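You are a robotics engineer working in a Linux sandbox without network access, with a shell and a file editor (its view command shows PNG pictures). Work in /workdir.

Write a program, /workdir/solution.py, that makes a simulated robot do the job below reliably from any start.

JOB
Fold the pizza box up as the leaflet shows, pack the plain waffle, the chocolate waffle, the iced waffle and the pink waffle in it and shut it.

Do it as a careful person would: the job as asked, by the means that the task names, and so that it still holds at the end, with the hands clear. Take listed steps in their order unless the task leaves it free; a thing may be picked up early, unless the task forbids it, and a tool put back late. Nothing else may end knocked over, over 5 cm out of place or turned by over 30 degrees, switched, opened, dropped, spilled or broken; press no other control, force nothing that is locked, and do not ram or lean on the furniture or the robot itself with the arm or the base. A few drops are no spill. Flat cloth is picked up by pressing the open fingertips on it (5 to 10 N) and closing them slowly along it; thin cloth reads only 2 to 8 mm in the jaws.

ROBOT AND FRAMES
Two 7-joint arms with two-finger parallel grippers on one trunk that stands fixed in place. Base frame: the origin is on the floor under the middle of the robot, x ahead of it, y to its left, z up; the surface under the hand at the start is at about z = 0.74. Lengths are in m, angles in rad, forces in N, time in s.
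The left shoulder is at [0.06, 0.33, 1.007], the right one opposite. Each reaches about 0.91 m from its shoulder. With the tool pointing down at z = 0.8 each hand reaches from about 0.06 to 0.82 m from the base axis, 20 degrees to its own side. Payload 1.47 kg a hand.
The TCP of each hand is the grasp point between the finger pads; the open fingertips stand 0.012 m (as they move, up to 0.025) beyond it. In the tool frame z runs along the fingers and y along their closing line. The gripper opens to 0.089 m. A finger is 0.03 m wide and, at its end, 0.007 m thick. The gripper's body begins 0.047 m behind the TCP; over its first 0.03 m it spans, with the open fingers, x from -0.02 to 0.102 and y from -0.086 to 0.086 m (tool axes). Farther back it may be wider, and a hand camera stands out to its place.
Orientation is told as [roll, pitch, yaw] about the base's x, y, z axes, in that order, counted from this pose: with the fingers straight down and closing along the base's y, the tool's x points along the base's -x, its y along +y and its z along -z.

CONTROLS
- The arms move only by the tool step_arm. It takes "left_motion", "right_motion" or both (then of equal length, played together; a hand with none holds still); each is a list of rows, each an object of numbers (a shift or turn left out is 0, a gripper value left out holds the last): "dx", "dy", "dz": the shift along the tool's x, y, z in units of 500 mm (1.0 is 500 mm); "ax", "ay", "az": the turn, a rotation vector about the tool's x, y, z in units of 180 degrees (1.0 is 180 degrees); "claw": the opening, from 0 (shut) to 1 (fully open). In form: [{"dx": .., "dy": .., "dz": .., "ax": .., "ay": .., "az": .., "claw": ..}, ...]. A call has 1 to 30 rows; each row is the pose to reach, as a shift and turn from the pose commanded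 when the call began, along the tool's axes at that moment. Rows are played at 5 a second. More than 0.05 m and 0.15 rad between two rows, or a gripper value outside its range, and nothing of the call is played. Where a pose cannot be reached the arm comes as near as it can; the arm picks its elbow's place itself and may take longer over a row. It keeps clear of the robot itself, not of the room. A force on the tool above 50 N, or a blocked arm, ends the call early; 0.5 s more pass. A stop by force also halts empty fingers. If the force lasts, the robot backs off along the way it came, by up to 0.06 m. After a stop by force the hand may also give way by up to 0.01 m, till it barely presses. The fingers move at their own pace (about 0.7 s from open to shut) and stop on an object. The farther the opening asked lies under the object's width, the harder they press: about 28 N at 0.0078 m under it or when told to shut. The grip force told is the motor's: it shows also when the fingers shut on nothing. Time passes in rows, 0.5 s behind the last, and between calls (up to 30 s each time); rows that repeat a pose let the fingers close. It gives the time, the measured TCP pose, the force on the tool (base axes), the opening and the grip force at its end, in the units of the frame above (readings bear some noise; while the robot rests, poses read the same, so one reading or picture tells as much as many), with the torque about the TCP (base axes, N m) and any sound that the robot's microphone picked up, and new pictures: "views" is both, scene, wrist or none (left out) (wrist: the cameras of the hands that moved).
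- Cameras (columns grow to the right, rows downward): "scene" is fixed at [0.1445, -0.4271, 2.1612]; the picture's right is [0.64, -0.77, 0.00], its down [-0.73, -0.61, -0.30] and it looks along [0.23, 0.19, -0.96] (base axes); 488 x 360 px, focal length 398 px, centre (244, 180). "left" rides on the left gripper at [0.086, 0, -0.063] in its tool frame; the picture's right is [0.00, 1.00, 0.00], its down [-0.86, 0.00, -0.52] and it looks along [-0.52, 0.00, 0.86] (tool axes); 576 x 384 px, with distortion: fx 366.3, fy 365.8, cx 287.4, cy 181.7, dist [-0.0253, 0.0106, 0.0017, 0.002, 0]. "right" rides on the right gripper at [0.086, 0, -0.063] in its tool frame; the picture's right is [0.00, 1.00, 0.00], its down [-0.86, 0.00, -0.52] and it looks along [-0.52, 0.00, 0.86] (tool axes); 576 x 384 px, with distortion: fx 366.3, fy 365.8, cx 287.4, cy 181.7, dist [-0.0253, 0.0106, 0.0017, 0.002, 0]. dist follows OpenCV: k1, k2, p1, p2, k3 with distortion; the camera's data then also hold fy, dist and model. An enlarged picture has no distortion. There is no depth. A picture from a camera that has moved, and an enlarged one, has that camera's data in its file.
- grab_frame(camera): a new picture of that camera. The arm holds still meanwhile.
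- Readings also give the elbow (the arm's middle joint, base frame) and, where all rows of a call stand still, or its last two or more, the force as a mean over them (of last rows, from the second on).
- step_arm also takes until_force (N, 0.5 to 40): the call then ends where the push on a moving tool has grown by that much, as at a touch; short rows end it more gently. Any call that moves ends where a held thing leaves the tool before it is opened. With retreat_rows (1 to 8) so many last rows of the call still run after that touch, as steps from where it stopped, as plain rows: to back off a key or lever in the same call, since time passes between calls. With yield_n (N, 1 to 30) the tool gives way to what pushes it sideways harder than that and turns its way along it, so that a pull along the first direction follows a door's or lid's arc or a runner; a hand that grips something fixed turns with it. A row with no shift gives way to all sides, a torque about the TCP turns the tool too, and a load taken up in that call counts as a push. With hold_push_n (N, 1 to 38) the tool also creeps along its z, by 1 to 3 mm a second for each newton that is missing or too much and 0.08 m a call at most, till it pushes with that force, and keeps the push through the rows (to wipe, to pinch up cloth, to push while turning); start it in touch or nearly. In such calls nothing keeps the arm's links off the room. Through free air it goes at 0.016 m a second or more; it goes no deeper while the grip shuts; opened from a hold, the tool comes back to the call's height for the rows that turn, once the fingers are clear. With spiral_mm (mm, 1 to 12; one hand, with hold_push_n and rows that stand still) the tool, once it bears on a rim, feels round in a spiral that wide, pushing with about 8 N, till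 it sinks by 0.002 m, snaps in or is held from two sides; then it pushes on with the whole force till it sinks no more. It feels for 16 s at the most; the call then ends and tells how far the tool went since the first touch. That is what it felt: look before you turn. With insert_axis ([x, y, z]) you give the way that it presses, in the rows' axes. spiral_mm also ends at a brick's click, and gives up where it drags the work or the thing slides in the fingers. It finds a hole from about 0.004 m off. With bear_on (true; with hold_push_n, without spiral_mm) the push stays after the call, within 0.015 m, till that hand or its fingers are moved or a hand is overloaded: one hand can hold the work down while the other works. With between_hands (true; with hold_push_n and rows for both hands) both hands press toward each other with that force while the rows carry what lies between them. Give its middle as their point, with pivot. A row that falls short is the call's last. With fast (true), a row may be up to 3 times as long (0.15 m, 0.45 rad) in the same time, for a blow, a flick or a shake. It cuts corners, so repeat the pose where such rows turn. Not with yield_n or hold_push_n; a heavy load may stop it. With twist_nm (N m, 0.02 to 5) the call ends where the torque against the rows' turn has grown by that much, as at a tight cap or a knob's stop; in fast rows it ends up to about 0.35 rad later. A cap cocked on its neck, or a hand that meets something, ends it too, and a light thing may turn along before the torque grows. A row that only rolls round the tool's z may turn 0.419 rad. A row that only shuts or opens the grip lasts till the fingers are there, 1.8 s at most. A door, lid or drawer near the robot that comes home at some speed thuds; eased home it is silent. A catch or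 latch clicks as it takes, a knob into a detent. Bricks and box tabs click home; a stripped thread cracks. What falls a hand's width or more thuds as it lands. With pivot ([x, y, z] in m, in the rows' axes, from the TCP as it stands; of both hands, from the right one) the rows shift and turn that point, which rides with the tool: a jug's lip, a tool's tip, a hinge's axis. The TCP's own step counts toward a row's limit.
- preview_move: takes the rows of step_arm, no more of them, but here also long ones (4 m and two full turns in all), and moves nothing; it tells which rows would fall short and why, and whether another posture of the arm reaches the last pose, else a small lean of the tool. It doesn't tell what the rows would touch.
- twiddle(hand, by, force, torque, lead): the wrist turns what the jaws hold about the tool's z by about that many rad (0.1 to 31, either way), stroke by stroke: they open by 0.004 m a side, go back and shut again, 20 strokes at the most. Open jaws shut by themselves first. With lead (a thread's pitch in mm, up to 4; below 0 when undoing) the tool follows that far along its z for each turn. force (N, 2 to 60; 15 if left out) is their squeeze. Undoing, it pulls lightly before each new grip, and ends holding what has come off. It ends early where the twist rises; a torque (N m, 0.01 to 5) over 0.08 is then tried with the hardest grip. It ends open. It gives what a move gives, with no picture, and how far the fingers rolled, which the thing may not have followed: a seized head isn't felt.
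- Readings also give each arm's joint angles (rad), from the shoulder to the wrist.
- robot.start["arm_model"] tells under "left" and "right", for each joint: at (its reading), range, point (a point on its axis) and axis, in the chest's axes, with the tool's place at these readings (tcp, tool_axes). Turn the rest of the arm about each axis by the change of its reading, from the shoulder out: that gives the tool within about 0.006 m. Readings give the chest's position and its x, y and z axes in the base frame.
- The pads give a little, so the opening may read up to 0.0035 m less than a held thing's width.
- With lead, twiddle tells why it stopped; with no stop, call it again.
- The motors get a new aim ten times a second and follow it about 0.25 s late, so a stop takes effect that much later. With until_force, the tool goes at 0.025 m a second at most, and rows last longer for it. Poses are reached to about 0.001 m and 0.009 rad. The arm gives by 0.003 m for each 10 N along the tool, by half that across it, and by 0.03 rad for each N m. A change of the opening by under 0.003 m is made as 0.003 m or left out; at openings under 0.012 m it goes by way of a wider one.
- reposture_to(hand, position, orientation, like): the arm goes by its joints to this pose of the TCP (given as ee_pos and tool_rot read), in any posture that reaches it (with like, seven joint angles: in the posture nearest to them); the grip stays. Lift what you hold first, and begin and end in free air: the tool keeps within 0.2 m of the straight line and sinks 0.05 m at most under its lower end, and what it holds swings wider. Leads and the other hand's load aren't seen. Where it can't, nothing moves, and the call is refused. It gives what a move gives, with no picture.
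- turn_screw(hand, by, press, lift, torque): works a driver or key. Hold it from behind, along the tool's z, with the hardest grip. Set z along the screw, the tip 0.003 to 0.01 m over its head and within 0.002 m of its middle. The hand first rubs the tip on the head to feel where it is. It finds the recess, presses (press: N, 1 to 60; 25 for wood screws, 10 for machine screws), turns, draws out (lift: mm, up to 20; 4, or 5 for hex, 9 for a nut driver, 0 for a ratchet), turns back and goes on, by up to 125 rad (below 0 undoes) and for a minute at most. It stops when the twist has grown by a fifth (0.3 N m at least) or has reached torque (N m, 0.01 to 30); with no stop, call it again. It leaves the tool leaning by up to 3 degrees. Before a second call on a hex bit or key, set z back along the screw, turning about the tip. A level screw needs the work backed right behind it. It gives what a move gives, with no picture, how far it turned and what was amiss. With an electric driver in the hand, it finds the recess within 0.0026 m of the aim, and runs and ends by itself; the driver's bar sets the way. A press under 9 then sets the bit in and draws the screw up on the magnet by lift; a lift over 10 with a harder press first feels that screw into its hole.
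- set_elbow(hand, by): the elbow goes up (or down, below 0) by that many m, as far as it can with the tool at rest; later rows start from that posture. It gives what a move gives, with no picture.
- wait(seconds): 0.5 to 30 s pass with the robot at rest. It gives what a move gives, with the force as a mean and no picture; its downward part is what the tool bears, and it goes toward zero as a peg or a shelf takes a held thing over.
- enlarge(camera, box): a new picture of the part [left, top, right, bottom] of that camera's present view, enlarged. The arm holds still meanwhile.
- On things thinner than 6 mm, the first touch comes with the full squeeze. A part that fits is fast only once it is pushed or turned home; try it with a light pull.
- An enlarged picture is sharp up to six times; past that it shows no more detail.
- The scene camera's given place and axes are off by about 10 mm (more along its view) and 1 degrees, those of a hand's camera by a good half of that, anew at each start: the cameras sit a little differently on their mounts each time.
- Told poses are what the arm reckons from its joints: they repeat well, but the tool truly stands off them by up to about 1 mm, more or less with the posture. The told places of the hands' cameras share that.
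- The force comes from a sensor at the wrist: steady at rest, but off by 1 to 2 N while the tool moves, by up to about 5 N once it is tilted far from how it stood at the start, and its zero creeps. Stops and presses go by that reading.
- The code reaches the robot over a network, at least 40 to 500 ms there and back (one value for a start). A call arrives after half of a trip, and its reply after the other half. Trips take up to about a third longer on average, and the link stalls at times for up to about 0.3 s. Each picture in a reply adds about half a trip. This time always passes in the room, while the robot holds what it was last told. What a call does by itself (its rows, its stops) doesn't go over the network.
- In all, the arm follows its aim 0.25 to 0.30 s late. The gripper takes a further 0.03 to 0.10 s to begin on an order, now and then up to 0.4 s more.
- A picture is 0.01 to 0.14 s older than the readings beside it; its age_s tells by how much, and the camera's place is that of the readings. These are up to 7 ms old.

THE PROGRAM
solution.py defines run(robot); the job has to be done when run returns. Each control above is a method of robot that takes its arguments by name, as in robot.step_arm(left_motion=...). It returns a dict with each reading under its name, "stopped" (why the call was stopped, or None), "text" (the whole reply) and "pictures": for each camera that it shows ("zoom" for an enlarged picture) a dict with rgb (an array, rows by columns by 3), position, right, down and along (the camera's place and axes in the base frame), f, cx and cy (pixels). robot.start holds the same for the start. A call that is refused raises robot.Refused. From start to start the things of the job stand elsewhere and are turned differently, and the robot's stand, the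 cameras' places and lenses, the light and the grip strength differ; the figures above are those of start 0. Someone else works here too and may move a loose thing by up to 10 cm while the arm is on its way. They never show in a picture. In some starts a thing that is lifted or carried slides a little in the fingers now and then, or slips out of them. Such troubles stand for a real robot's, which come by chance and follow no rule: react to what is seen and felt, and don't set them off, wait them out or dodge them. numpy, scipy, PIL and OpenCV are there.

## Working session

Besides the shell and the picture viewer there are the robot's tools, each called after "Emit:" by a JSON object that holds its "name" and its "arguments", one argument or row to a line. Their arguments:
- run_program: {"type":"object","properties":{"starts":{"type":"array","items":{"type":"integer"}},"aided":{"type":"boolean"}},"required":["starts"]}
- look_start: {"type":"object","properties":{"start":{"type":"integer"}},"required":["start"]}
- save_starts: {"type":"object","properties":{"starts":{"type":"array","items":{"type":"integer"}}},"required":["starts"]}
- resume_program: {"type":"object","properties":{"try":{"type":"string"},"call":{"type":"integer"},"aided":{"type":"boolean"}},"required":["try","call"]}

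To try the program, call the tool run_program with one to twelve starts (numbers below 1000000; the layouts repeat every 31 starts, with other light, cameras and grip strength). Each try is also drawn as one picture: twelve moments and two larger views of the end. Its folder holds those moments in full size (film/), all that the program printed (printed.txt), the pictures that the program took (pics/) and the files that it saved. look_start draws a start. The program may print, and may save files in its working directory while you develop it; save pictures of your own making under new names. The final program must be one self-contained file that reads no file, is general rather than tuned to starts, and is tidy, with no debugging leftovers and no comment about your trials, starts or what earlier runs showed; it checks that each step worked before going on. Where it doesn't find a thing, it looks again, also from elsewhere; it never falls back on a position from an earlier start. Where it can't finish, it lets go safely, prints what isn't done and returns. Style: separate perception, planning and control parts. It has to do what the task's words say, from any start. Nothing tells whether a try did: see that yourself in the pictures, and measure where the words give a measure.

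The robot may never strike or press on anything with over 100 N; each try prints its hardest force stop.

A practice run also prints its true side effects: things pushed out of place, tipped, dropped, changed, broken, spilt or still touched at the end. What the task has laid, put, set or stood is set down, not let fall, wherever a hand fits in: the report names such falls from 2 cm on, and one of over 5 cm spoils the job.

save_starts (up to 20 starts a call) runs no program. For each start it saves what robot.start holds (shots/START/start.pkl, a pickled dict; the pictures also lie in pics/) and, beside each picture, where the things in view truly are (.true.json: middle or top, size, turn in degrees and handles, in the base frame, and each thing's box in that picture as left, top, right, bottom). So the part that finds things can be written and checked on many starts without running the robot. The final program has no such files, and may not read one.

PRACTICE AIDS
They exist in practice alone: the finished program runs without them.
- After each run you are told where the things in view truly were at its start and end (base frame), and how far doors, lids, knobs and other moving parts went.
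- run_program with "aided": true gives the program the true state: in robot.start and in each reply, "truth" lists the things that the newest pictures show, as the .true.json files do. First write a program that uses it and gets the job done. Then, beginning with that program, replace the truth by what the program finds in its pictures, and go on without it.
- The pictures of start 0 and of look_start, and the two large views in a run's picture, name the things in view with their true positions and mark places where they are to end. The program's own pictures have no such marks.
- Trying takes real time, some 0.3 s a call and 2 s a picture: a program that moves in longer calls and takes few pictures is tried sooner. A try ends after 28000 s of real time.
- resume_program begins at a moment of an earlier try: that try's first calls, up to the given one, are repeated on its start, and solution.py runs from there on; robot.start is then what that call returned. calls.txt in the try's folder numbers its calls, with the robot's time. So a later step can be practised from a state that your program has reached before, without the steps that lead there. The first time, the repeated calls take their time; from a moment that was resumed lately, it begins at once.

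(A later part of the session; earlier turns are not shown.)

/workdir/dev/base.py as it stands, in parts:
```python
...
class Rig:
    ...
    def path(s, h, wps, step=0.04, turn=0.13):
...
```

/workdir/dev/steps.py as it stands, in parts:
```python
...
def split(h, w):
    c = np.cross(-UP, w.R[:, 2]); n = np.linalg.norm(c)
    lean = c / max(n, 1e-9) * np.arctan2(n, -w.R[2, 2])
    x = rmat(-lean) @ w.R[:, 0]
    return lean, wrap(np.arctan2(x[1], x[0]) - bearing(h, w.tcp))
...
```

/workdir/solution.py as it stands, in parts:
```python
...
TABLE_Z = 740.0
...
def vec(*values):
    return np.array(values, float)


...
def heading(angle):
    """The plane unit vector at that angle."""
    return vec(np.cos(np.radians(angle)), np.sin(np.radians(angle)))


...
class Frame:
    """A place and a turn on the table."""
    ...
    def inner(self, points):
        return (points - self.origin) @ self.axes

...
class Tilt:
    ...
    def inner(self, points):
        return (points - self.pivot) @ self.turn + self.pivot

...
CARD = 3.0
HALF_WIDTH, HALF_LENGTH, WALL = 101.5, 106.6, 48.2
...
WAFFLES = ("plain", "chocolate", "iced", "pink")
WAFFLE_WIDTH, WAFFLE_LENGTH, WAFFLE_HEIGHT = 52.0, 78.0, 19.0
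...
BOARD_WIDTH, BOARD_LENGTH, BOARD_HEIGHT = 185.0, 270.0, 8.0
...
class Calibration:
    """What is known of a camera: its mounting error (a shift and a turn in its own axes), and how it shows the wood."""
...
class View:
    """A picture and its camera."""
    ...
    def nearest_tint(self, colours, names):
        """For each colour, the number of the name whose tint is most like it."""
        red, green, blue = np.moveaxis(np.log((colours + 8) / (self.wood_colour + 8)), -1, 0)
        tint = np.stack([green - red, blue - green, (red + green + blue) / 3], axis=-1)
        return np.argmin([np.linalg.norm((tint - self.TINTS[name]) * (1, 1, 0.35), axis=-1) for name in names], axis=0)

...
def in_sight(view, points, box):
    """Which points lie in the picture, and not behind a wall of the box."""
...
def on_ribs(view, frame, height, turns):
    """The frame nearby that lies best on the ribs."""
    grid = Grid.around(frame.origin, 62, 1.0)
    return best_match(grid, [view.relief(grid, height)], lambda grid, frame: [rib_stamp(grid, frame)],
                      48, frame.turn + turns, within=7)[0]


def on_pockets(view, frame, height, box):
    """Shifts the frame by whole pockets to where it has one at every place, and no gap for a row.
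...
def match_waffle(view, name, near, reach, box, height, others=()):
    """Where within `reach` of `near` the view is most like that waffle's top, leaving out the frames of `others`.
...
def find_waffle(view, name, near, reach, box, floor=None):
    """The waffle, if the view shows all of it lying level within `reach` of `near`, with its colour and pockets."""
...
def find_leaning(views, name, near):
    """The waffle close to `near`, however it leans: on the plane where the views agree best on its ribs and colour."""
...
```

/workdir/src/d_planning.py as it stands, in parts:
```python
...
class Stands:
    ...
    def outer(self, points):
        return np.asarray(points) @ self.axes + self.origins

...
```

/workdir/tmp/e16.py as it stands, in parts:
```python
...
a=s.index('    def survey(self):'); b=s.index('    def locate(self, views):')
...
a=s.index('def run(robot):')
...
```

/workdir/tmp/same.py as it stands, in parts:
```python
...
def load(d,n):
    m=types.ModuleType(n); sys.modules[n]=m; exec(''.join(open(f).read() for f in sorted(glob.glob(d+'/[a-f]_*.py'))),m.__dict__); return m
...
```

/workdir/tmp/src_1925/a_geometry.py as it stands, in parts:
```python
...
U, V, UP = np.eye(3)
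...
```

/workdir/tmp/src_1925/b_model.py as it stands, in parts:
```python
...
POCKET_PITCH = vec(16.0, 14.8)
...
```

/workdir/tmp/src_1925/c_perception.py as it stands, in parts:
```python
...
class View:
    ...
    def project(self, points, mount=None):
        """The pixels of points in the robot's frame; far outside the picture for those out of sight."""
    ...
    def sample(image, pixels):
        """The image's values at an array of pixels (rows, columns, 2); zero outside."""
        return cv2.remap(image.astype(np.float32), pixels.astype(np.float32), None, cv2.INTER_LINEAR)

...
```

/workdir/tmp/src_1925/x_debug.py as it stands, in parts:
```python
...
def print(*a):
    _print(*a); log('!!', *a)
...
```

View /workdir/tmp/both118.png

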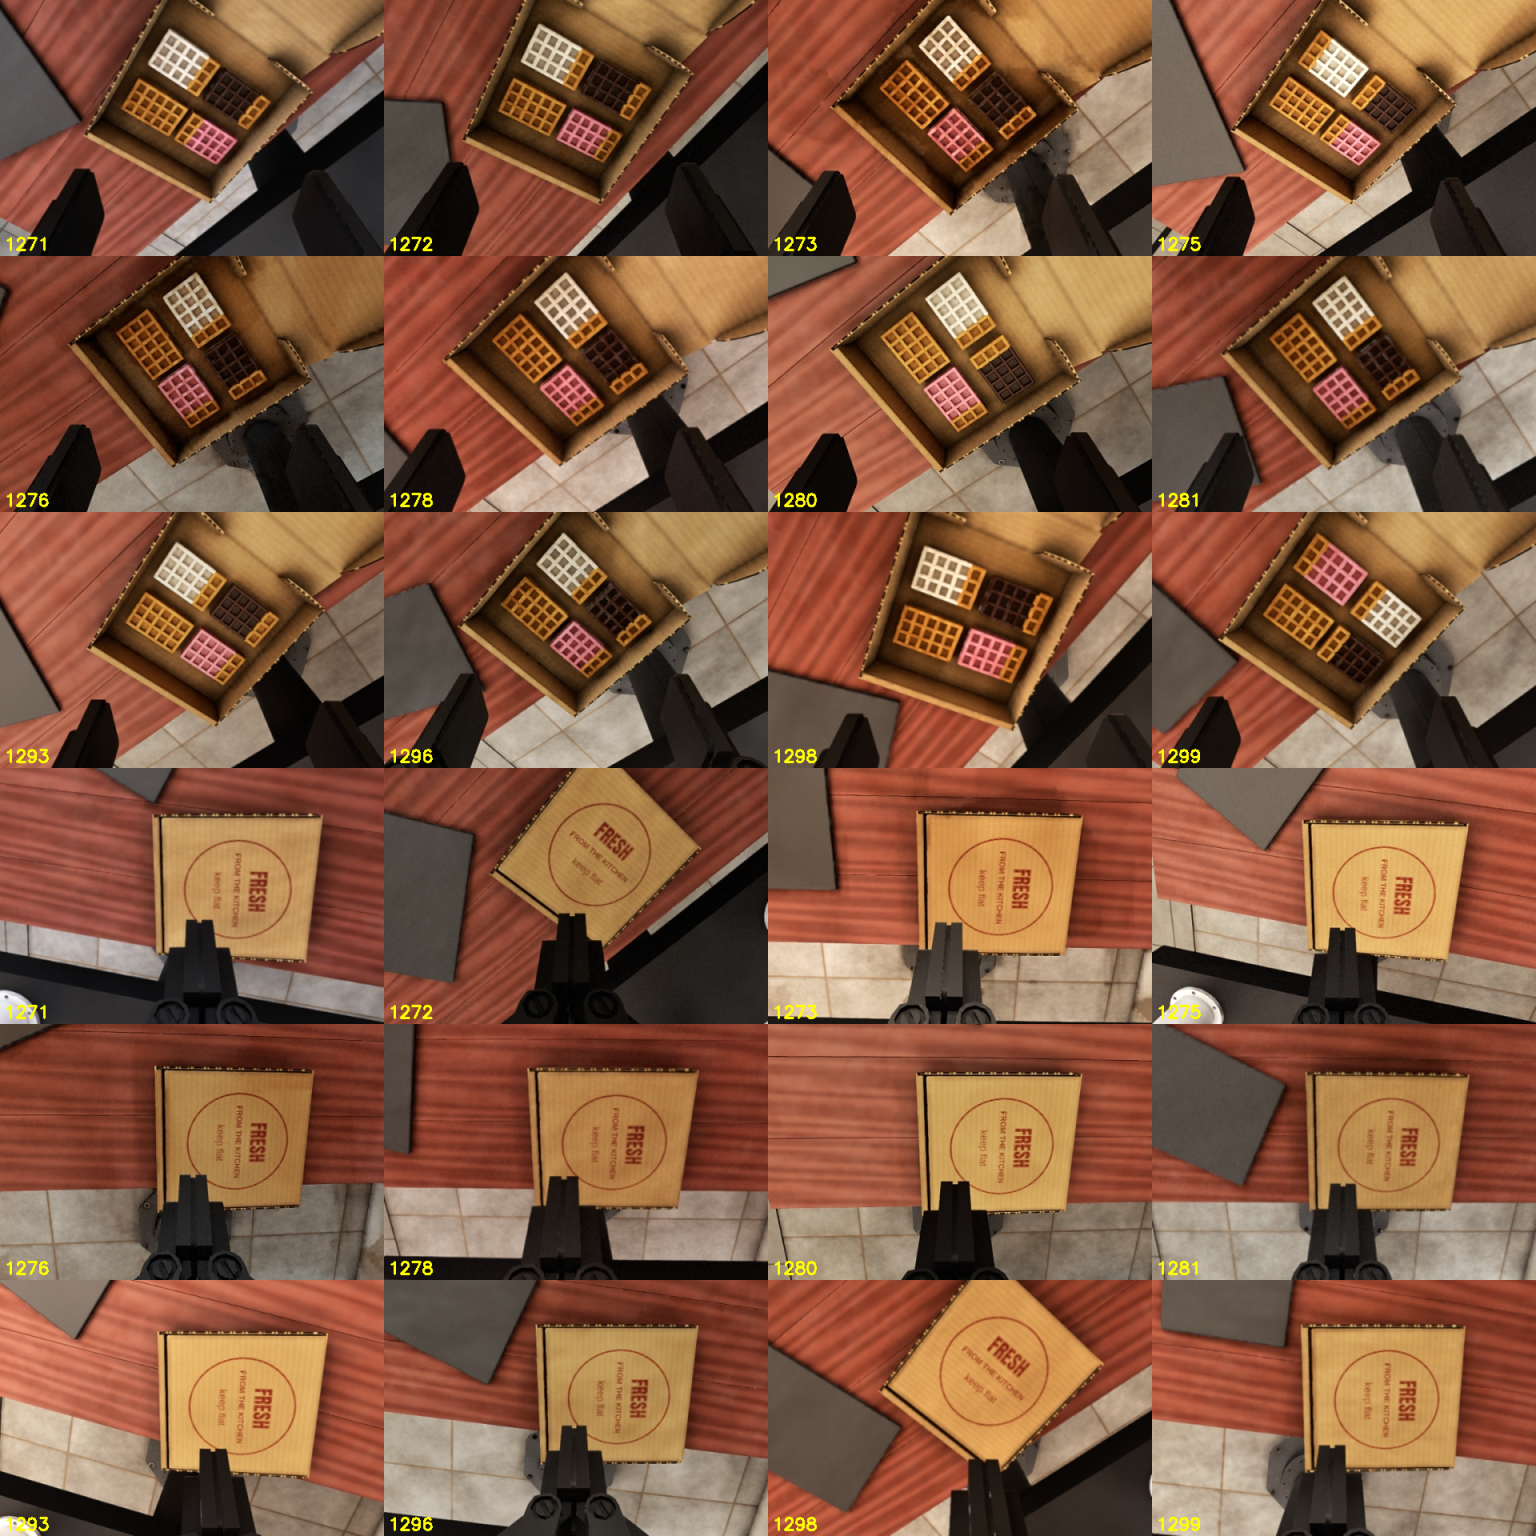

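```bash
cd /workdir && python3 -c "
import cv2,numpy as np
ns=[366,371,382,386,395,404,408,417,426,432,441,450,456,465,472,480]
T=[]
for n in ns:
    im=cv2.resize(cv2.imread(f'runs/118_start1280/pics/{n}_left.png'),(432,288),interpolation=cv2.INTER_AREA); cv2.putText(im,str(n),(5,280),0,0.7,(0,255,255),2); T.append(im)
cv2.imwrite('tmp/a.png',np.vstack([np.hstack(T[i:i+4]) for i in range(0,16,4)]))"; sed -n 255,445p src/c_perception.py
```

```text
            slopes = np.column_stack([(misses(values + step) - miss) * 1e3 for step in np.diag(spread * 1e-3)])
            weights = 0.25 / (1 + (miss / (0.25 * search)) ** 2) ** 2
            normal = slopes.T @ (slopes * weights[:, None]) + np.eye(len(values))
            values = values - spread * np.linalg.solve(normal, slopes.T @ (weights * miss) + (values - prior) / spread)
        for camera, mount in unpack(values)[2].items():
            calibrations[camera].mount = mount
    agreement = (np.abs(misses(values)) < 1.2).sum() / max(150, sum(len(rim.expected) for rim in rims))
    return Sighting(*unpack(values)[:2], agreement)


def likeliest(views, sightings):
    """The sighting whose outline takes in the most card and the least else; the earlier one, if in doubt."""
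    worth = {"card": 1.0, "plain": 1.0, "chocolate": 0.0, "finger": 0.0, "board": -0.3, "iced": -0.5, "pink": -0.5,
             "wood": -1.0}
    weights = [vec(*worth.values())[view.nearest_tint(cv2.GaussianBlur(view.rgb, (0, 0), 1), worth)] * ~view.dark
               for view in views]

    def score(seen):
        polygons = [seen.frame.outer(polygon) for polygon in faces(seen.folds)]
        return sum((view.silhouette(polygons) * weight).sum() for view, weight in zip(views, weights))

    return sightings[int(np.argmax([score(seen) - 3 * rank for rank, seen in enumerate(sightings)]))]


def rib_stamp(grid, frame):
    """The light and shade of a waffle's top."""
    places = frame.inner(grid.points())[..., :2]
    on_top = np.all(np.abs(places) < vec(WAFFLE_WIDTH, WAFFLE_LENGTH) / 2 - 1, axis=2)
    return -np.cos(2 * np.pi * places / POCKET_PITCH).sum(axis=2) * on_top


def waffle_masks(name, grid, frame):
    """The cells of a waffle's coated part, of its bare end and of a ring around it."""
    whole, end, around = (grid.mask([frame.outer(rectangle(*size))]).astype(float) for size in (
        (WAFFLE_WIDTH, WAFFLE_LENGTH), (WAFFLE_WIDTH, 18, 30), (WAFFLE_WIDTH + 24, WAFFLE_LENGTH + 24)))
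    bare = whole * end * (name != "plain")
    return whole - bare, bare, around - whole


def coat(name, tints):
    """The cells that may show that waffle's coat; chocolate in the shade looks grey."""
    return tints[name] | (tints["board"] | tints["finger"]) & (name == "chocolate")


@dataclass(frozen=True)
class Waffle:
    """Where a waffle lies, how high over the table, how it is tilted from there, and the view that showed it."""
    frame: Frame
    floor: float
    tilt: Tilt = LEVEL
    view: View = None


def in_sight(view, points, box):
    """Which points lie in the picture, and not behind a wall of the box."""
    def in_box(points):
        return np.abs(box.inner(points)[..., :2] + (0, 3)).max(axis=-1) < 100

    eye, heights = view.told_place, points[..., 2:]
    at_rim = points + (eye - points) * (TABLE_Z + WALL + 2 - heights).clip(0) / (eye[2] - heights)
    return view.inside(view.project(points)) & (in_box(at_rim) == in_box(points))


def on_ribs(view, frame, height, turns):
    """The frame nearby that lies best on the ribs."""
    grid = Grid.around(frame.origin, 62, 1.0)
    return best_match(grid, [view.relief(grid, height)], lambda grid, frame: [rib_stamp(grid, frame)],
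                      48, frame.turn + turns, within=7)[0]


def on_pockets(view, frame, height, box):
    """Shifts the frame by whole pockets to where it has one at every place, and no gap for a row.

    Also gives how clearly those show, the share of them that is in sight, and the colour of the middle rows.
    """
    def means(values):
        return values.reshape(5, 8, 9, 8, -1).mean(axis=(1, 3))

    def fit(window):
        weakest_row, weakest_column = crosswise[window].mean(axis=0).min(), clearness[window].mean(axis=1).min()
        return clearness[window].mean() + weakest_row + 0.25 * weakest_column

    phases = np.moveaxis(np.mgrid[-20:20, -36:36] + 0.5, 0, 2) / 8
    points = frame.outer(phases * POCKET_PITCH @ np.eye(2, 3) + UP * height)
    colours = view.sample(cv2.GaussianBlur(view.rgb, (0, 0), 0.8), view.project(points))
    depths = means(-np.log(colours.mean(axis=2, keepdims=True) + 8) * np.cos(2 * np.pi * phases))
    shown = means(in_sight(view, points, box))
    ribs = np.where(shown > 0.7, np.clip(depths / 0.06, 0, 1), 0.6)
    crosswise, clearness = ribs[..., 0], ribs.min(axis=2)
    best = max((np.s_[u:u + 3, v:v + 5] for u in range(3) for v in range(5)), key=fit)
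    shift = vec(best[0].start - 1, best[1].start - 2) * POCKET_PITCH
    colour = means(colours)[best][:, 1:4].mean(axis=(0, 1))
    return frame.place(Frame(*shift, 0)), clearness[best].mean(), shown[best].mean(), colour


def match_waffle(view, name, near, reach, box, height, others=()):
    """Where within `reach` of `near` the view is most like that waffle's top, leaving out the frames of `others`.

    The result tells how much so, the frame, and whether wood surrounds it.
    """
    def pattern(grid, frame):
        coated, bare, ring = waffle_masks(name, grid, frame)
        return [coated, -bare - 0.6 * ring, bare, -coated - bare, rib_stamp(grid, frame)]

    grid = Grid.around(near, reach + 60, 2.0)
    taken = grid.mask([frame.outer(rectangle(WAFFLE_WIDTH, WAFFLE_LENGTH)) for frame in others])
    shown = in_sight(view, grid.points(height), box) & (taken == 0)
    tints = {key: cells & shown for key, cells in view.tints(grid, height - 3).items()}
    ground = (tints["wood"] | tints["card"] | tints["board"]) & ~coat(name, tints)
    layers = [coat(name, tints), tints[name], tints["plain"], ground, view.relief(grid, height) * shown]
    frame, likeness = best_match(grid, layers, pattern, 66, range(0, 180 if name == "plain" else 360, 5))
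    ring = waffle_masks(name, grid, frame)[2] > 0
    return likeness, frame, tints["wood"][ring].sum() > tints["board"][ring].sum()


def find_waffle(view, name, near, reach, box, floor=None):
    """The waffle, if the view shows all of it lying level within `reach` of `near`, with its colour and pockets."""
    _, frame, on_table = match_waffle(view, name, near, reach, box, WAFFLE_HEIGHT + (CARD if floor is None else floor))
    if floor is None:
        floor = CARD if np.abs(box.inner(frame.origin)).max() < HALF_WIDTH else 0.0 if on_table else BOARD_HEIGHT
    height = floor + WAFFLE_HEIGHT
    frame, clearness, share, colour = on_pockets(view, on_ribs(view, frame, height, np.arange(-6, 6.1, 2)), height, box)
    if clearness < 0.38 or share < 0.85 or WAFFLES[view.nearest_tint(colour, WAFFLES)] != name:
        return None
    return Waffle(on_ribs(view, frame, height, np.arange(-2, 2.1, 1)), floor, view=view)


def find_leaning(views, name, near):
    """The waffle close to `near`, however it leans: on the plane where the views agree best on its ribs and colour."""
    @cache
    def pattern(grid, frame):
        return [grid.mask([frame.outer(rectangle(WAFFLE_WIDTH, WAFFLE_LENGTH))]), 3 * rib_stamp(grid, frame)]

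    def layers(view, grid, height):
        tints = view.tints(grid, height)
        return np.array([coat(name, tints) + 0.5 * (name != "plain") * tints["plain"], view.relief(grid, height)])

    def trial(middle, slope, turns, reach):
        tilt, height = Tilt(middle, turn_by((*slope, 0))), middle[2] - TABLE_Z
        grid = Grid.around(middle, reach + 48, 2.0)
        levelled = [view.levelled(tilt) for view in views]
        weights = [max(unit(view.told_place - middle)[2] - 0.3, 0) for view in levelled]
        merged = sum(weight * layers(view, grid, height) for view, weight in zip(levelled, weights))
        frame, likeness = best_match(grid, merged / (sum(weights) + 0.1), pattern, 48, turns, within=reach)
        return likeness, tilt.outer(frame.outer(UP * height)), slope, frame.turn

    def best(middle, heights, slopes, turns, reach):
        trials = (trial(middle + UP * height, slope, turns, reach) for height in heights for slope in slopes)
        return max(trials, key=lambda found: found[0])

    def refined(found):
        for size in (6, 4, 2):
            _, middle, slope, turn = found
            found = best(middle, (0, -0.7 * size, 0.7 * size), slope + size * steps[sizes < 1.5],
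                         turn + np.arange(-4, 5, 2), 8)
        return found

    views = [view for view in views if view.inside(view.project(near), 30)]
    if len(views) < 2:
        return None
    steps = np.array(list(itertools.product(range(-4, 5), repeat=2)))
    sizes = np.linalg.norm(steps, axis=1)
    rough = [best(vec(*near[:2], TABLE_Z), [height], 14 * steps[sizes < 4.2], range(0, 180, 6), 36)
             for height in range(22, 63, 8)]
    likeness, top, slope, turn = max(map(refined, rough), key=lambda found: found[0])
    if likeness < 0.75:
        return None
    return Waffle(Frame(*top[:2], turn), top[2] - TABLE_Z - WAFFLE_HEIGHT, Tilt(top, turn_by((*slope, 0))))


def drift(waffle, view):
    """How far along its length the waffle has gone between the view that it was found in and this one."""
    def strip(view, reach):
        u, v = np.mgrid[-18:19, -reach:reach + 1]
        pixels = view.project(waffle.frame.outer(np.dstack([u, v, np.full(u.shape, waffle.floor + WAFFLE_HEIGHT)])))
        level = np.log(view.sample(cv2.GaussianBlur(view.rgb, (0, 0), 1.5), pixels) + 8)
        grey = level.mean(axis=2)
        shade_and_colour = np.dstack([grey - cv2.GaussianBlur(grey, (0, 0), 8), 1.5 * (level - grey[..., None])])
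        return shade_and_colour, view.inside(pixels).all(axis=0)

    def likeness(shift):
        part = slice(shift + 40, shift + 141)
        both = shown_before & shown_now[part]
        if both.sum() < 35:
            return -1.0
        a, b = (values - values.mean(axis=(0, 1)) for values in (before[:, both], now[:, part][:, both]))
        return (a * b).sum() / (np.linalg.norm(a) * np.linalg.norm(b) + 1e-9)

    (before, shown_before), (now, shown_now) = strip(waffle.view, 50), strip(view.levelled(waffle.tilt), 90)
    return max(sorted(range(-40, 41), key=abs), key=likeness)
```

View /workdir/tmp/a.png

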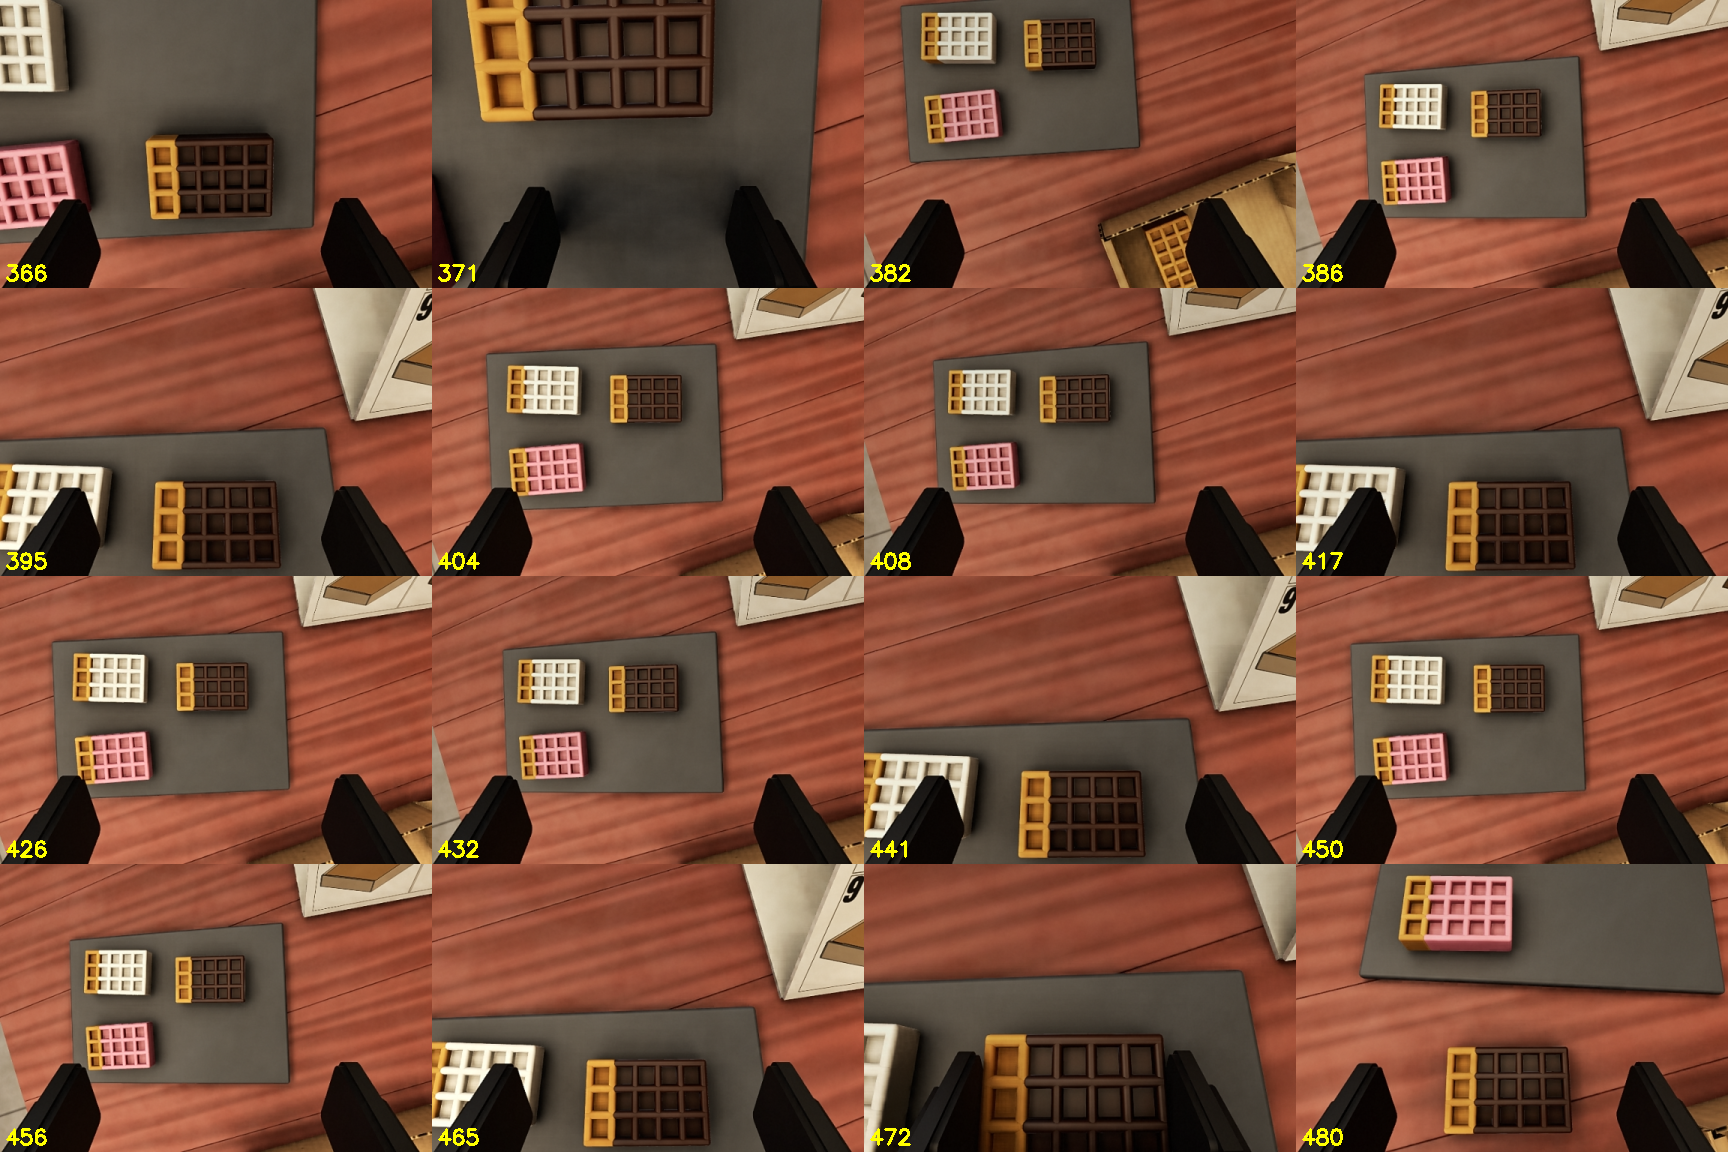

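```bash
cd /workdir && sed -n 1,135p src/c_perception.py; cat runs/118_start1280/pics/395_left.json; grep -n "^39[3-6]\|^ *39[3-6]" runs/118_start1280/calls.txt | cut -c1-200
```

```text
# ====================================================================== perception

@dataclass
class Calibration:
    """What is known of a camera: its mounting error (a shift and a turn in its own axes), and how it shows the wood."""
    mount: np.ndarray = field(default_factory=lambda: np.zeros(6))
    wood_colour: np.ndarray = field(default_factory=lambda: vec(164, 84, 62))


class View:
    """A picture and its camera."""
    # Against the table's wood, as logarithms: green over red, blue over green, brightness.
    TINTS = {"wood": (0, 0, 0), "plain": (0.24, -0.58, 0.03), "chocolate": (0.2, -0.03, -0.84),
             "iced": (0.57, 0.12, 0.67), "pink": (0.12, 0.23, 0.35), "board": (0.52, 0.14, -0.23),
             "card": (0.4, -0.22, 0.41), "finger": (0.55, 0.2, -1.2)}

    def __init__(self, camera, picture, calibration):
        self.camera, self.calibration = camera, calibration
        self.rgb = np.asarray(picture["rgb"], np.float32)
        self.told_place = np.array(picture["position"]) * 1000
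        axes = np.column_stack([picture[key] for key in ("right", "down", "along")])
        self.told_axes = Rotation.from_matrix(axes).as_matrix()
        self.focal = vec(picture["f"], picture.get("fy", picture["f"]))
        self.centre = vec(picture["cx"], picture["cy"]) - 0.5
        self.lens = picture.get("dist", np.zeros(5))
        red, green, blue = np.moveaxis(cv2.GaussianBlur(self.rgb, (0, 0), 0.8) + 1, 2, 0)
        self.wood = (green < 0.62 * red) & (green > 0.25 * red) & (blue > 0.55 * green) & (blue < green) & (red > 40)
        self.card = ((green > 0.63 * red) & (green < 0.93 * red) & (blue > 0.42 * green) & (blue < 0.76 * green)
                     & (red > 55))
        self.dark = np.maximum(red, green) < 55
        if self.wood.mean() > 0.15:
            calibration.wood_colour = np.median(self.rgb[self.wood], axis=0)
        self.wood_colour = calibration.wood_colour

    def levelled(self, tilt):
        """The same picture, taken as if the world were turned so that what has that tilt lay level."""
        view = copy(self)
        view.told_place, view.told_axes = tilt.inner(self.told_place), tilt.turn.T @ self.told_axes
        return view

    def project(self, points, mount=None):
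        """The pixels of points in the robot's frame; far outside the picture for those out of sight."""
        mount = self.calibration.mount if mount is None else mount
        seen = ((points - self.told_place) @ self.told_axes - mount[:3]) @ turn_by(mount[3:])
        depth = np.maximum(seen[..., 2], 1.0)
        x, y = np.clip(seen[..., 0] / depth, -3, 3), np.clip(seen[..., 1] / depth, -3, 3)
        k1, k2, p1, p2, k3 = self.lens
        square = np.minimum(x * x + y * y, 1.5)
        radial = 1 + square * (k1 + square * (k2 + square * k3))
        bent = np.stack([x * radial + 2 * p1 * x * y + p2 * (square + 2 * x * x),
                         y * radial + 2 * p2 * x * y + p1 * (square + 2 * y * y)], axis=-1)
        return bent * self.focal + self.centre

    def inside(self, pixels, margin=0):
        size = vec(*self.rgb.shape[1::-1])
        return np.all((pixels >= margin) & (pixels <= size - 1 - margin), axis=-1)

    @staticmethod
    def sample(image, pixels):
        """The image's values at an array of pixels (rows, columns, 2); zero outside."""
        return cv2.remap(image.astype(np.float32), pixels.astype(np.float32), None, cv2.INTER_LINEAR)

    def silhouette(self, polygons):
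        """The pixels that the polygons cover."""
        mask = np.zeros(self.rgb.shape[:2], np.uint8)
        for polygon in polygons:
            cv2.fillPoly(mask, [np.round(self.project(polygon) * 16).astype(np.int32)], 1, shift=4)
        return mask

    def cardness(self):
        """A mix of the colours that is zero on the wood and on grey, and grows with the share of card."""
        weights = np.cross(self.wood_colour, np.ones(3))
        return self.rgb @ (weights / weights[1]).astype(np.float32)

    def nearest_tint(self, colours, names):
        """For each colour, the number of the name whose tint is most like it."""
        red, green, blue = np.moveaxis(np.log((colours + 8) / (self.wood_colour + 8)), -1, 0)
        tint = np.stack([green - red, blue - green, (red + green + blue) / 3], axis=-1)
        return np.argmin([np.linalg.norm((tint - self.TINTS[name]) * (1, 1, 0.35), axis=-1) for name in names], axis=0)

    def tints(self, grid, height):
        """For each known tint, the cells of a level plane that show it."""
        pixels = self.project(grid.points(height))
        colours = cv2.GaussianBlur(self.sample(cv2.GaussianBlur(self.rgb, (0, 0), 1), pixels), (0, 0), 3 / grid.cell)
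        nearest = self.nearest_tint(colours, self.TINTS)
        return {name: (nearest == i) & self.inside(pixels) for i, name in enumerate(self.TINTS)}

    def relief(self, grid, height):
        """The fine light and shade on a level plane, scaled to its own contrast."""
        def blurred(image, width):
            return cv2.GaussianBlur(image, (0, 0), width / grid.cell)

        level = np.log(self.sample(self.rgb.mean(axis=2), self.project(grid.points(height))) + 8)
        detail = blurred(level, 1) - blurred(level, 5)
        return detail / np.sqrt(blurred(detail ** 2, 5) + 0.03 ** 2)


@dataclass(frozen=True)
class Grid:
    """Square cells on a level plane: rows along x, columns along y."""
    x: float
    y: float
    rows: int
    columns: int
    cell: float

    @classmethod
    def around(cls, point, reach, cell):
        count = int(2 * reach / cell) + 1
        return cls(point[0] - reach, point[1] - reach, count, count, cell)

    def points(self, height=0.0):
        rows, columns = np.mgrid[:self.rows, :self.columns]
        heights = np.full(rows.shape, TABLE_Z + height)
        return np.dstack([self.x + rows * self.cell, self.y + columns * self.cell, heights])

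    def index(self, points):
        return (points[..., :2] - (self.x, self.y)) / self.cell

    def lookup(self, image, points):
        rows, columns = np.moveaxis(np.round(self.index(points)).astype(int), -1, 0)
        return image[np.clip(rows, 0, self.rows - 1), np.clip(columns, 0, self.columns - 1)]

    def mask(self, polygons):
        """The cells that the polygons cover, seen from above."""
        mask = np.zeros((self.rows, self.columns), np.uint8)
        for polygon in polygons:
            cv2.fillPoly(mask, [np.round(self.index(polygon)[:, ::-1] * 16).astype(np.int32)], 1, shift=4)
        return mask


TABLE_GRID = Grid(100.0, -950.0, 276, 426, 4.0)


def best_match(grid, layers, pattern, reach, turns, within=np.inf):
{"position": [0.8636, 0.0495, 0.9505], "right": [-0.3273, -0.9449, -0.0011], "down": [-0.9178, 0.3182, -0.2371], "along": [0.2244, -0.0767, -0.9715], "f": 366.3, "cx": 287.4, "cy": 181.7, "fy": 365.8, "dist": [-0.0253, 0.0106, 0.0017, 0.002, 0], "model": "radial", "age_s": 0.024}393:393 938.6 s step_arm
394:394 941.7 s step_arm
395:395 944.7 s step_arm
396:396 944.9 s grab_frame
```

```bash
cd /workdir && cat > tmp/rep1280.py <<'EOF'
import json,sys
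sys.path.insert(0,'/workdir')
from solution import *
cal=Calibration()
def V(n,run='118_start1280'):
    p=f'/workdir/runs/{run}/pics/{n}_left'; d=json.load(open(p+'.json')); d['rgb']=cv2.imread(p+'.png')[...,::-1]
    return View('left',d,cal)
box=Frame(535,-17,0)
np.set_printoptions(precision=1,suppress=True)
for ns,h in (((384,386,388,390),395),((406,408,410,412),417),((430,432,434,436),441),((454,456,458,460),465)):
    views=[V(n) for n in ns]
    near=vec(850,35,TABLE_Z)
    w=find_leaning(views,'chocolate',near)
    print('leaning',w and (w.frame,round(w.floor,1),round(w.tilt.angle,1)))
    flat=[find_waffle(v,'chocolate',near,40,box) for v in views]
    for f in flat: print('   flat',f and (round(f.frame.x,1),round(f.frame.y,1),round(f.frame.turn,1),f.floor))
    f=next(filter(None,flat),w)
    v=V(h)
    like,frame,_=match_waffle(v,'chocolate',f.frame.origin,30,box,WAFFLE_HEIGHT+f.floor)
    fr,cl,sh,col=on_pockets(v,on_ribs(v,frame,WAFFLE_HEIGHT+f.floor,np.arange(-6,6.1,2)),WAFFLE_HEIGHT+f.floor,box)
    print(h,like,frame,fr,cl,sh,col,WAFFLES[v.nearest_tint(col,WAFFLES)])
EOF
python3 tmp/rep1280.py
```

```text
leaning (Frame(x=np.float64(846.0), y=np.float64(58.287097430623916), turn=np.int64(162)), np.float64(11.8), np.float64(4.5))
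   flat (np.float64(848.0), np.float64(60.0), np.float64(341.0), 8.0)
   flat None
   flat None
   flat (np.float64(846.0), np.float64(57.0), np.float64(341.0), 8.0)
395 0.87781626 Frame(x=np.float64(844.0), y=np.float64(56.0), turn=340) Frame(x=np.float64(828.7830957392775), y=np.float64(62.94427190999916), turn=np.float64(342.0)) 0.7704114491778312 0.7635416666666667 [42.7 26.9 15.9] chocolate
leaning (Frame(x=np.float64(846.0), y=np.float64(58.287097430623916), turn=np.int64(162)), np.float64(11.8), np.float64(4.5))
   flat (np.float64(848.0), np.float64(60.0), np.float64(341.0), 8.0)
   flat None
   flat None
   flat (np.float64(846.0), np.float64(57.0), np.float64(341.0), 8.0)
417 0.8891285 Frame(x=np.float64(844.0), y=np.float64(56.0), turn=340) Frame(x=np.float64(828.7830957392775), y=np.float64(62.94427190999916), turn=np.float64(342.0)) 0.8124183963423117 0.75 [38.1 23.7 13.7] chocolate
leaning (Frame(x=np.float64(846.0), y=np.float64(58.287097430623916), turn=np.int64(162)), np.float64(11.8), np.float64(4.0))
   flat (np.float64(847.0), np.float64(60.0), np.float64(341.0), 8.0)
   flat None
   flat (np.float64(846.0), np.float64(57.0), np.float64(341.0), 8.0)
   flat (np.float64(846.0), np.float64(57.0), np.float64(341.0), 8.0)
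441 0.86991304 Frame(x=np.float64(845.0), y=np.float64(56.0), turn=340) Frame(x=np.float64(828.7830957392775), y=np.float64(61.94427190999916), turn=np.float64(342.0)) 0.8195918785398779 0.7614583333333333 [37.9 23.4 13.7] chocolate
leaning (Frame(x=np.float64(846.0), y=np.float64(58.287097430623916), turn=np.int64(162)), np.float64(11.8), np.float64(4.5))
   flat (np.float64(847.0), np.float64(60.0), np.float64(341.0), 8.0)
   flat (np.float64(847.0), np.float64(59.0), np.float64(341.0), 8.0)
   flat (np.float64(846.0), np.float64(57.0), np.float64(341.0), 8.0)
   flat (np.float64(846.0), np.float64(57.0), np.float64(341.0), 8.0)
465 0.8846444 Frame(x=np.float64(845.0), y=np.float64(56.0), turn=340) Frame(x=np.float64(829.7830957392775), y=np.float64(62.94427190999916), turn=np.float64(342.0)) 0.8666666666666667 0.7770833333333333 [47.7 31.  19.1] chocolate
```

```bash
cd /workdir && cat > tmp/rep1280b.py <<'EOF'
exec(open('tmp/rep1280.py').read().split('for ns,h')[0])
np.set_printoptions(precision=2,suppress=True,linewidth=200)
T=[]
for n in (384,386,388,395,465):
    v=V(n); near=vec(846,57,TABLE_Z); h=WAFFLE_HEIGHT+8
    like,frame,_=match_waffle(v,'chocolate',near,30,box,h)
    fr=on_ribs(v,frame,h,np.arange(-6,6.1,2))
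    phases = np.moveaxis(np.mgrid[-20:20, -36:36] + 0.5, 0, 2) / 8
    points = fr.outer(phases * POCKET_PITCH @ np.eye(2, 3) + UP * h)
    colours = v.sample(cv2.GaussianBlur(v.rgb, (0, 0), 0.8), v.project(points))
    m=lambda x:x.reshape(5, 8, 9, 8, -1).mean(axis=(1, 3))
    d=m(-np.log(colours.mean(axis=2, keepdims=True) + 8) * np.cos(2 * np.pi * phases))
    res=on_pockets(v,fr,h,box)
    print(n,'match',round(frame.x),round(frame.y),'ribs',round(fr.x),round(fr.y),'pockets',round(res[0].x),round(res[0].y),res[1:],WAFFLES[v.nearest_tint(res[3],WAFFLES)])
    print(np.hstack([d[:,1:8,0],d[:,1:8,1]])/0.06)
    T.append(cv2.resize(np.clip(colours*1.8,0,255).astype('u1')[...,::-1],None,fx=5,fy=5))
cv2.imwrite('tmp/a.png',np.hstack(T))
EOF
python3 tmp/rep1280b.py
```

```text
384 match 848 59 ribs 848 60 pockets 848 60 (np.float64(0.9184440739962052), np.float64(1.0), array([82.19, 57.41, 37.18], dtype=float32)) chocolate
[[-1.62  0.68  0.39  0.31  0.58  1.37 -0.06  1.5   0.02 -0.01 -0.03  0.55 -0.18  0.01]
 [ 0.32  1.11  1.13  1.22  0.44  1.71  0.03  6.23  2.37  2.51  2.9   3.76  2.59 -0.1 ]
 [-0.04  1.12  1.3   1.27  0.75  1.62  0.08  5.31  2.5   2.6   3.03  3.58  2.34 -0.31]
 [ 1.    1.12  1.52  1.23  0.59  1.91  0.1   5.35  2.61  2.73  2.81  3.29  2.   -0.38]
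 [-0.55 -0.65 -0.41 -0.43 -0.05  1.01  0.02  0.04  0.03 -0.03  0.02  0.34 -0.12 -0.2 ]]
386 match 848 59 ribs 848 59 pockets 833 64 (np.float64(0.293185815071775), np.float64(1.0), array([79.88, 59.22, 40.99], dtype=float32)) chocolate
[[-0.37  0.82  0.88  0.7   1.04  1.84 -0.04  0.41  0.04 -0.04 -0.02  0.56 -0.04 -0.01]
 [ 0.07  0.32  0.31  0.31 -0.11  0.94  0.07  2.58  0.95  1.05  1.18  3.09  1.37 -0.  ]
 [ 0.09  0.36  0.22  0.34 -0.24  1.28  0.04  2.67  0.84  0.89  1.43  2.94  1.55 -0.17]
 [ 0.23  0.73  0.36  0.47 -0.14  1.39  0.02  1.57  0.82  1.03  1.56  2.83  1.28 -0.14]
 [-0.38 -0.71 -0.72 -0.72 -0.27  0.94 -0.05 -0.1  -0.01 -0.08 -0.01  0.37 -0.16 -0.08]]
388 match 846 57 ribs 847 57 pockets 832 62 (np.float64(0.2953449808916615), np.float64(1.0), array([62.64, 44.04, 30.68], dtype=float32)) chocolate
[[-0.14  0.47  0.67  0.57  0.7   2.49  0.1  -0.12  0.13  0.05 -0.05  0.28  0.11  0.02]
 [ 0.09  0.38  0.24  0.3  -0.05  0.93  0.17 -0.21  0.55  0.55  0.39  2.7   1.06  1.83]
 [-0.01  0.52  0.4   0.35 -0.12  0.73  0.01 -0.08  0.69  0.72  0.53  2.86  1.17  1.6 ]
 [ 0.13  0.76  0.34  0.45  0.02  1.14  0.11 -0.3   0.75  0.63  0.46  2.73  1.2   1.26]
 [-0.1  -0.63 -0.64 -0.74 -0.23  1.6   0.08 -0.03 -0.    0.07 -0.01  0.42  0.06  0.1 ]]
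395 match 844 57 ribs 844 58 pockets 829 63 (np.float64(0.7704114491778312), np.float64(0.7635416666666667), array([42.7 , 26.95, 15.92], dtype=float32)) chocolate
[[ 3.82  2.86  3.04  3.51  4.85  6.36  6.46 -0.15  0.03 -0.11  0.05  0.39 -0.01 -0.03]
 [ 0.03  2.14  1.94  1.64  1.18  1.74 -0.05  0.53  1.27  1.82  2.35  4.42  2.34  0.89]
 [-0.11  0.94  0.46  0.73  0.43  1.39  0.05  1.27  1.74  1.46  1.97  4.31  2.01  0.54]
 [ 0.18  0.33  0.   -0.25 -0.54  1.28  0.03  0.95  0.55  0.79  1.29  3.52  1.94  0.16]
 [-0.46  0.19  0.31  0.31  0.75  2.43  0.03 -0.04  0.19 -0.01 -0.03  0.72  0.03 -0.16]]
465 match 844 57 ribs 845 58 pockets 830 63 (np.float64(0.8666666666666667), np.float64(0.7770833333333333), array([47.7 , 31.04, 19.08], dtype=float32)) chocolate
[[ 3.94  3.59  3.61  3.52  3.92  6.33  6.43 -0.03  0.01 -0.05  0.01  0.27 -0.07  0.26]
 [-0.08  1.65  1.82  1.88  1.39  1.62 -0.    0.77  1.32  1.66  1.87  4.75  2.11  0.44]
 [ 0.01  1.68  1.99  1.69  1.04  1.56  0.08  1.25  1.11  1.28  1.54  4.45  1.96  0.17]
 [ 0.22  0.95  0.54  0.55  0.17  1.62  0.01  0.85  0.73  1.01  1.25  3.76  1.71 -0.11]
 [-0.48 -0.17  0.24  0.39  0.88  2.04  0.04  0.01  0.13 -0.08 -0.13  0.44 -0.05 -0.15]]
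```

View /workdir/tmp/a.png

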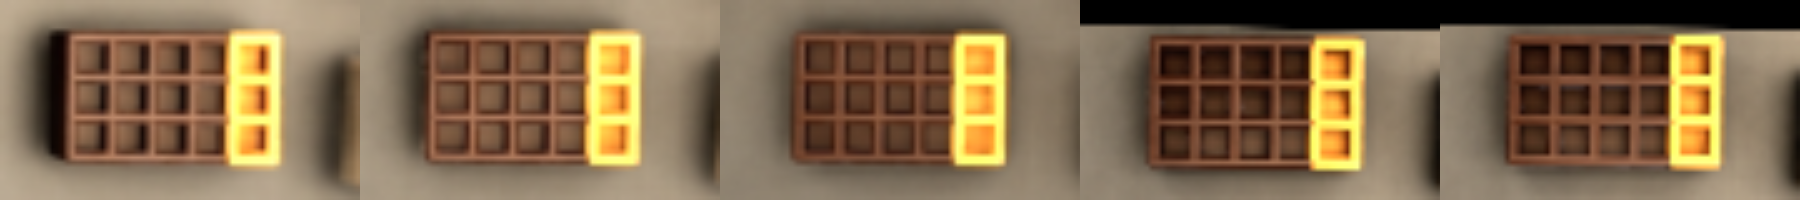

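```bash
cd /workdir && ls -t tmp/*.py | head -40 | tr '\n' ' '; echo; grep -l "find_waffle" tmp/*.py | tr '\n' ' '; echo; grep -h "spot" runs/10[5-9]_*/log.txt | head -8; grep -h " spot " runs/*/log.txt | wc -l; nproc
```

```text
tmp/rep1280b.py tmp/rep1280.py tmp/final_118.py tmp/t_meet4.py tmp/t_meet3.py tmp/t_meet2.py tmp/overhang.py tmp/t_meet.py tmp/final_112.py tmp/inside.py tmp/e1.py tmp/q1.py tmp/same.py tmp/tidy2.py tmp/tidy1.py tmp/t_lean.py tmp/lean3.py tmp/lean4.py tmp/t_jam.py tmp/t_lo.py tmp/oa3.py tmp/oa2.py tmp/lean2.py tmp/lean1.py tmp/lean_data.py tmp/oa.py tmp/t_tuck.py tmp/e18.py tmp/t_ear.py tmp/fw.py tmp/e17.py tmp/e16.py tmp/e15.py tmp/m15.py tmp/e14.py tmp/t1.py tmp/e13.py tmp/k2.py tmp/k1.py tmp/p1.py 
tmp/e12.py tmp/e3.py tmp/e4.py tmp/e5.py tmp/e9.py tmp/final_112.py tmp/final_118.py tmp/lean3.py tmp/rep1280.py tmp/tidy2.py tmp/w11.py tmp/w14.py tmp/w15.py tmp/w16.py tmp/w17.py tmp/w21.py tmp/w9.py 
  #290 spot plain [808. 192.  92.] 8.0 in box [271.6 270.9] err [ 1. -1.  0.] [0.807, 0.191, 0.757] 0
  #290 spot chocolate [807. 104.  87.] 8.0 in box [270.  182.9] err [ 1.1 -1.9  0. ] [0.805, 0.103, 0.757] 0
  #290 spot iced [683. 195.  85.] 8.0 in box [146.6 274.7] err [ 1.1 -0.9  0. ] [0.682, 0.194, 0.757] 0
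  #290 spot pink [681. 107.  90.] 8.0 in box [144.1 186.7] err [ 1. -1. -1.] [0.68, 0.106, 0.757] 0
  #294 spot plain [807. 192.  92.] 8.0 in box [270.8 270.2] err [ 1. -0.  0.] [0.807, 0.191, 0.757] 0
  #310 spot plain [0.567, 0.052, 0.776] 50
  #310 spot chocolate [806. 103.  85.] 8.0 in box [269.5 181.7] err [ 0.1 -1.  -2. ] [0.805, 0.103, 0.757] 0
  #310 spot iced [683. 195.  85.] 8.0 in box [147.3 274.8] err [ 1.1 -0.9  0. ] [0.682, 0.194, 0.757] 0
2627
2
```

```bash
cd /workdir && cat > tmp/reg_build.py <<'EOF'
import json,sys,glob,os,re,pickle
sys.path.insert(0,'/workdir')
from solution import *
from multiprocessing import Pool
num=r'-?\d+\.?\d*'
def cases():
    for log in sorted(glob.glob('/workdir/runs/*/log.txt')):
        r=os.path.dirname(log); box=None
        for l in open(log):
            m=re.match(r'\s*#\d+ fit \S+ \[([^\]]*)\]',l)
            if m: box=[float(x) for x in m.group(1).split()]
            m=re.match(r'\s*#(\d+) spot (\w+) (.*)',l)
            if m and box:
                t=re.search(r'\[(%s), (%s), (%s)\] (\S+)\s*$'%(num,num,num),l)
                f=re.match(r'\[([^\],]*)\] (%s) in box'%num,m.group(3))
                if not t and not f: continue
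                yield dict(run=r,n=int(m.group(1)),name=m.group(2),box=box,truth=t and [1000*float(t.group(i)) for i in (1,2,3)],tilt=t and t.group(4),online=f and [float(x) for x in f.group(1).split()])
def work(c):
    p=f"{c['run']}/pics/{c['n']-OFF:03d}_left"
    if not os.path.exists(p+'.png'): return []
    d=json.load(open(p+'.json')); d['rgb']=cv2.imread(p+'.png')[...,::-1]
    v=View('left',d,Calibration()); box=Frame(*c['box']); out=[]
    at=vec(*(c['truth'] or c['online'])[:2],TABLE_Z)
    rng=np.random.default_rng(c['n'])
    for kind,near,reach in (('at',at+vec(*rng.uniform(-8,8,2),0),30),('off',at+vec(*heading(rng.uniform(0,360))*rng.uniform(60,110),0),30)):
        _,frame,on_table=match_waffle(v,c['name'],near,reach,box,WAFFLE_HEIGHT+CARD)
        floor = CARD if np.abs(box.inner(frame.origin)).max() < HALF_WIDTH else 0.0 if on_table else BOARD_HEIGHT
        h=floor+WAFFLE_HEIGHT; fr=on_ribs(v,frame,h,np.arange(-6,6.1,2))
        phases = np.moveaxis(np.mgrid[-20:20, -36:36] + 0.5, 0, 2) / 8
        points = fr.outer(phases * POCKET_PITCH @ np.eye(2, 3) + UP * h)
        colours = v.sample(cv2.GaussianBlur(v.rgb, (0, 0), 0.8), v.project(points))
        out.append({**c,'kind':kind,'pic':p,'frame':(fr.x,fr.y,fr.turn),'colours':colours.astype('f2'),'shown':in_sight(v,points,box),'wood':v.wood_colour,'height':v.told_place[2]-TABLE_Z})
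    return out
OFF=0
if __name__=='__main__':
    C=list(cases())
    for off in (0,1,-1): print(off,sum(os.path.exists(f"{c['run']}/pics/{c['n']-off:03d}_left.png") for c in C),len(C))
    OFF=max((0,1,-1),key=lambda off:sum(os.path.exists(f"{c['run']}/pics/{c['n']-off:03d}_left.png") for c in C))
    with Pool(2) as P: R=sum(P.map(work,C,20),[])
    pickle.dump(R,open('/workdir/tmp/reg.pkl','wb')); print(len(R))
EOF
time OMP_NUM_THREADS=1 OPENBLAS_NUM_THREADS=1 timeout 560 python3 tmp/reg_build.py
```

```text
0 331 2326
1 401 2326
-1 382 2326
802
real	2m24.856s
user	4m37.183s
sys	0m2.893s
```

```bash
cd /workdir && cat > tmp/reg_build2.py <<'EOF'
exec(open('/workdir/tmp/reg_build.py').read().split('def cases')[0])
def work(p):
    d=json.load(open(p[:-4]+'.json'))
    if d['along'][2]>-0.6: return []
    d['rgb']=cv2.imread(p)[...,::-1]
    v=View('left',d,Calibration()); box=Frame(2000,0,0); out=[]
    close=v.told_place[2]-TABLE_Z<260
    if v.told_place[2]-TABLE_Z<150: return []
    ray=v.told_axes@vec(0,0.3 if close else 0,1); near=v.told_place+ray*(TABLE_Z-v.told_place[2])/ray[2]
    for name in WAFFLES:
        _,frame,on_table=match_waffle(v,name,near,60 if close else 120,box,WAFFLE_HEIGHT+5)
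        h=5+WAFFLE_HEIGHT; fr=on_ribs(v,frame,h,np.arange(-6,6.1,2))
        phases = np.moveaxis(np.mgrid[-20:20, -36:36] + 0.5, 0, 2) / 8
        points = fr.outer(phases * POCKET_PITCH @ np.eye(2, 3) + UP * h)
        colours = v.sample(cv2.GaussianBlur(v.rgb, (0, 0), 0.8), v.project(points))
        out.append({'name':name,'kind':'any','pic':p,'frame':(fr.x,fr.y,fr.turn),'colours':colours.astype('f2'),'shown':in_sight(v,points,box),'wood':v.wood_colour,'height':v.told_place[2]-TABLE_Z})
    return out
if __name__=='__main__':
    C=[]
    for r in sorted(glob.glob('/workdir/runs/11[1248]_*')):
        P=sorted(glob.glob(r+'/pics/*_left.png'),key=lambda p:int(os.path.basename(p).split('_')[0]))
        C+=[p for p in P if int(os.path.basename(p).split('_')[0])>290][:-2]
    print(len(C),flush=True)
    with Pool(2) as P: R=sum(P.map(work,C,10),[])
    pickle.dump(R,open('/workdir/tmp/reg2.pkl','wb')); print(len(R))
EOF
time OMP_NUM_THREADS=1 OPENBLAS_NUM_THREADS=1 python3 tmp/reg_build2.py
```

```text
742
2192
real	9m25.534s
user	18m9.213s
sys	0m9.130s
```

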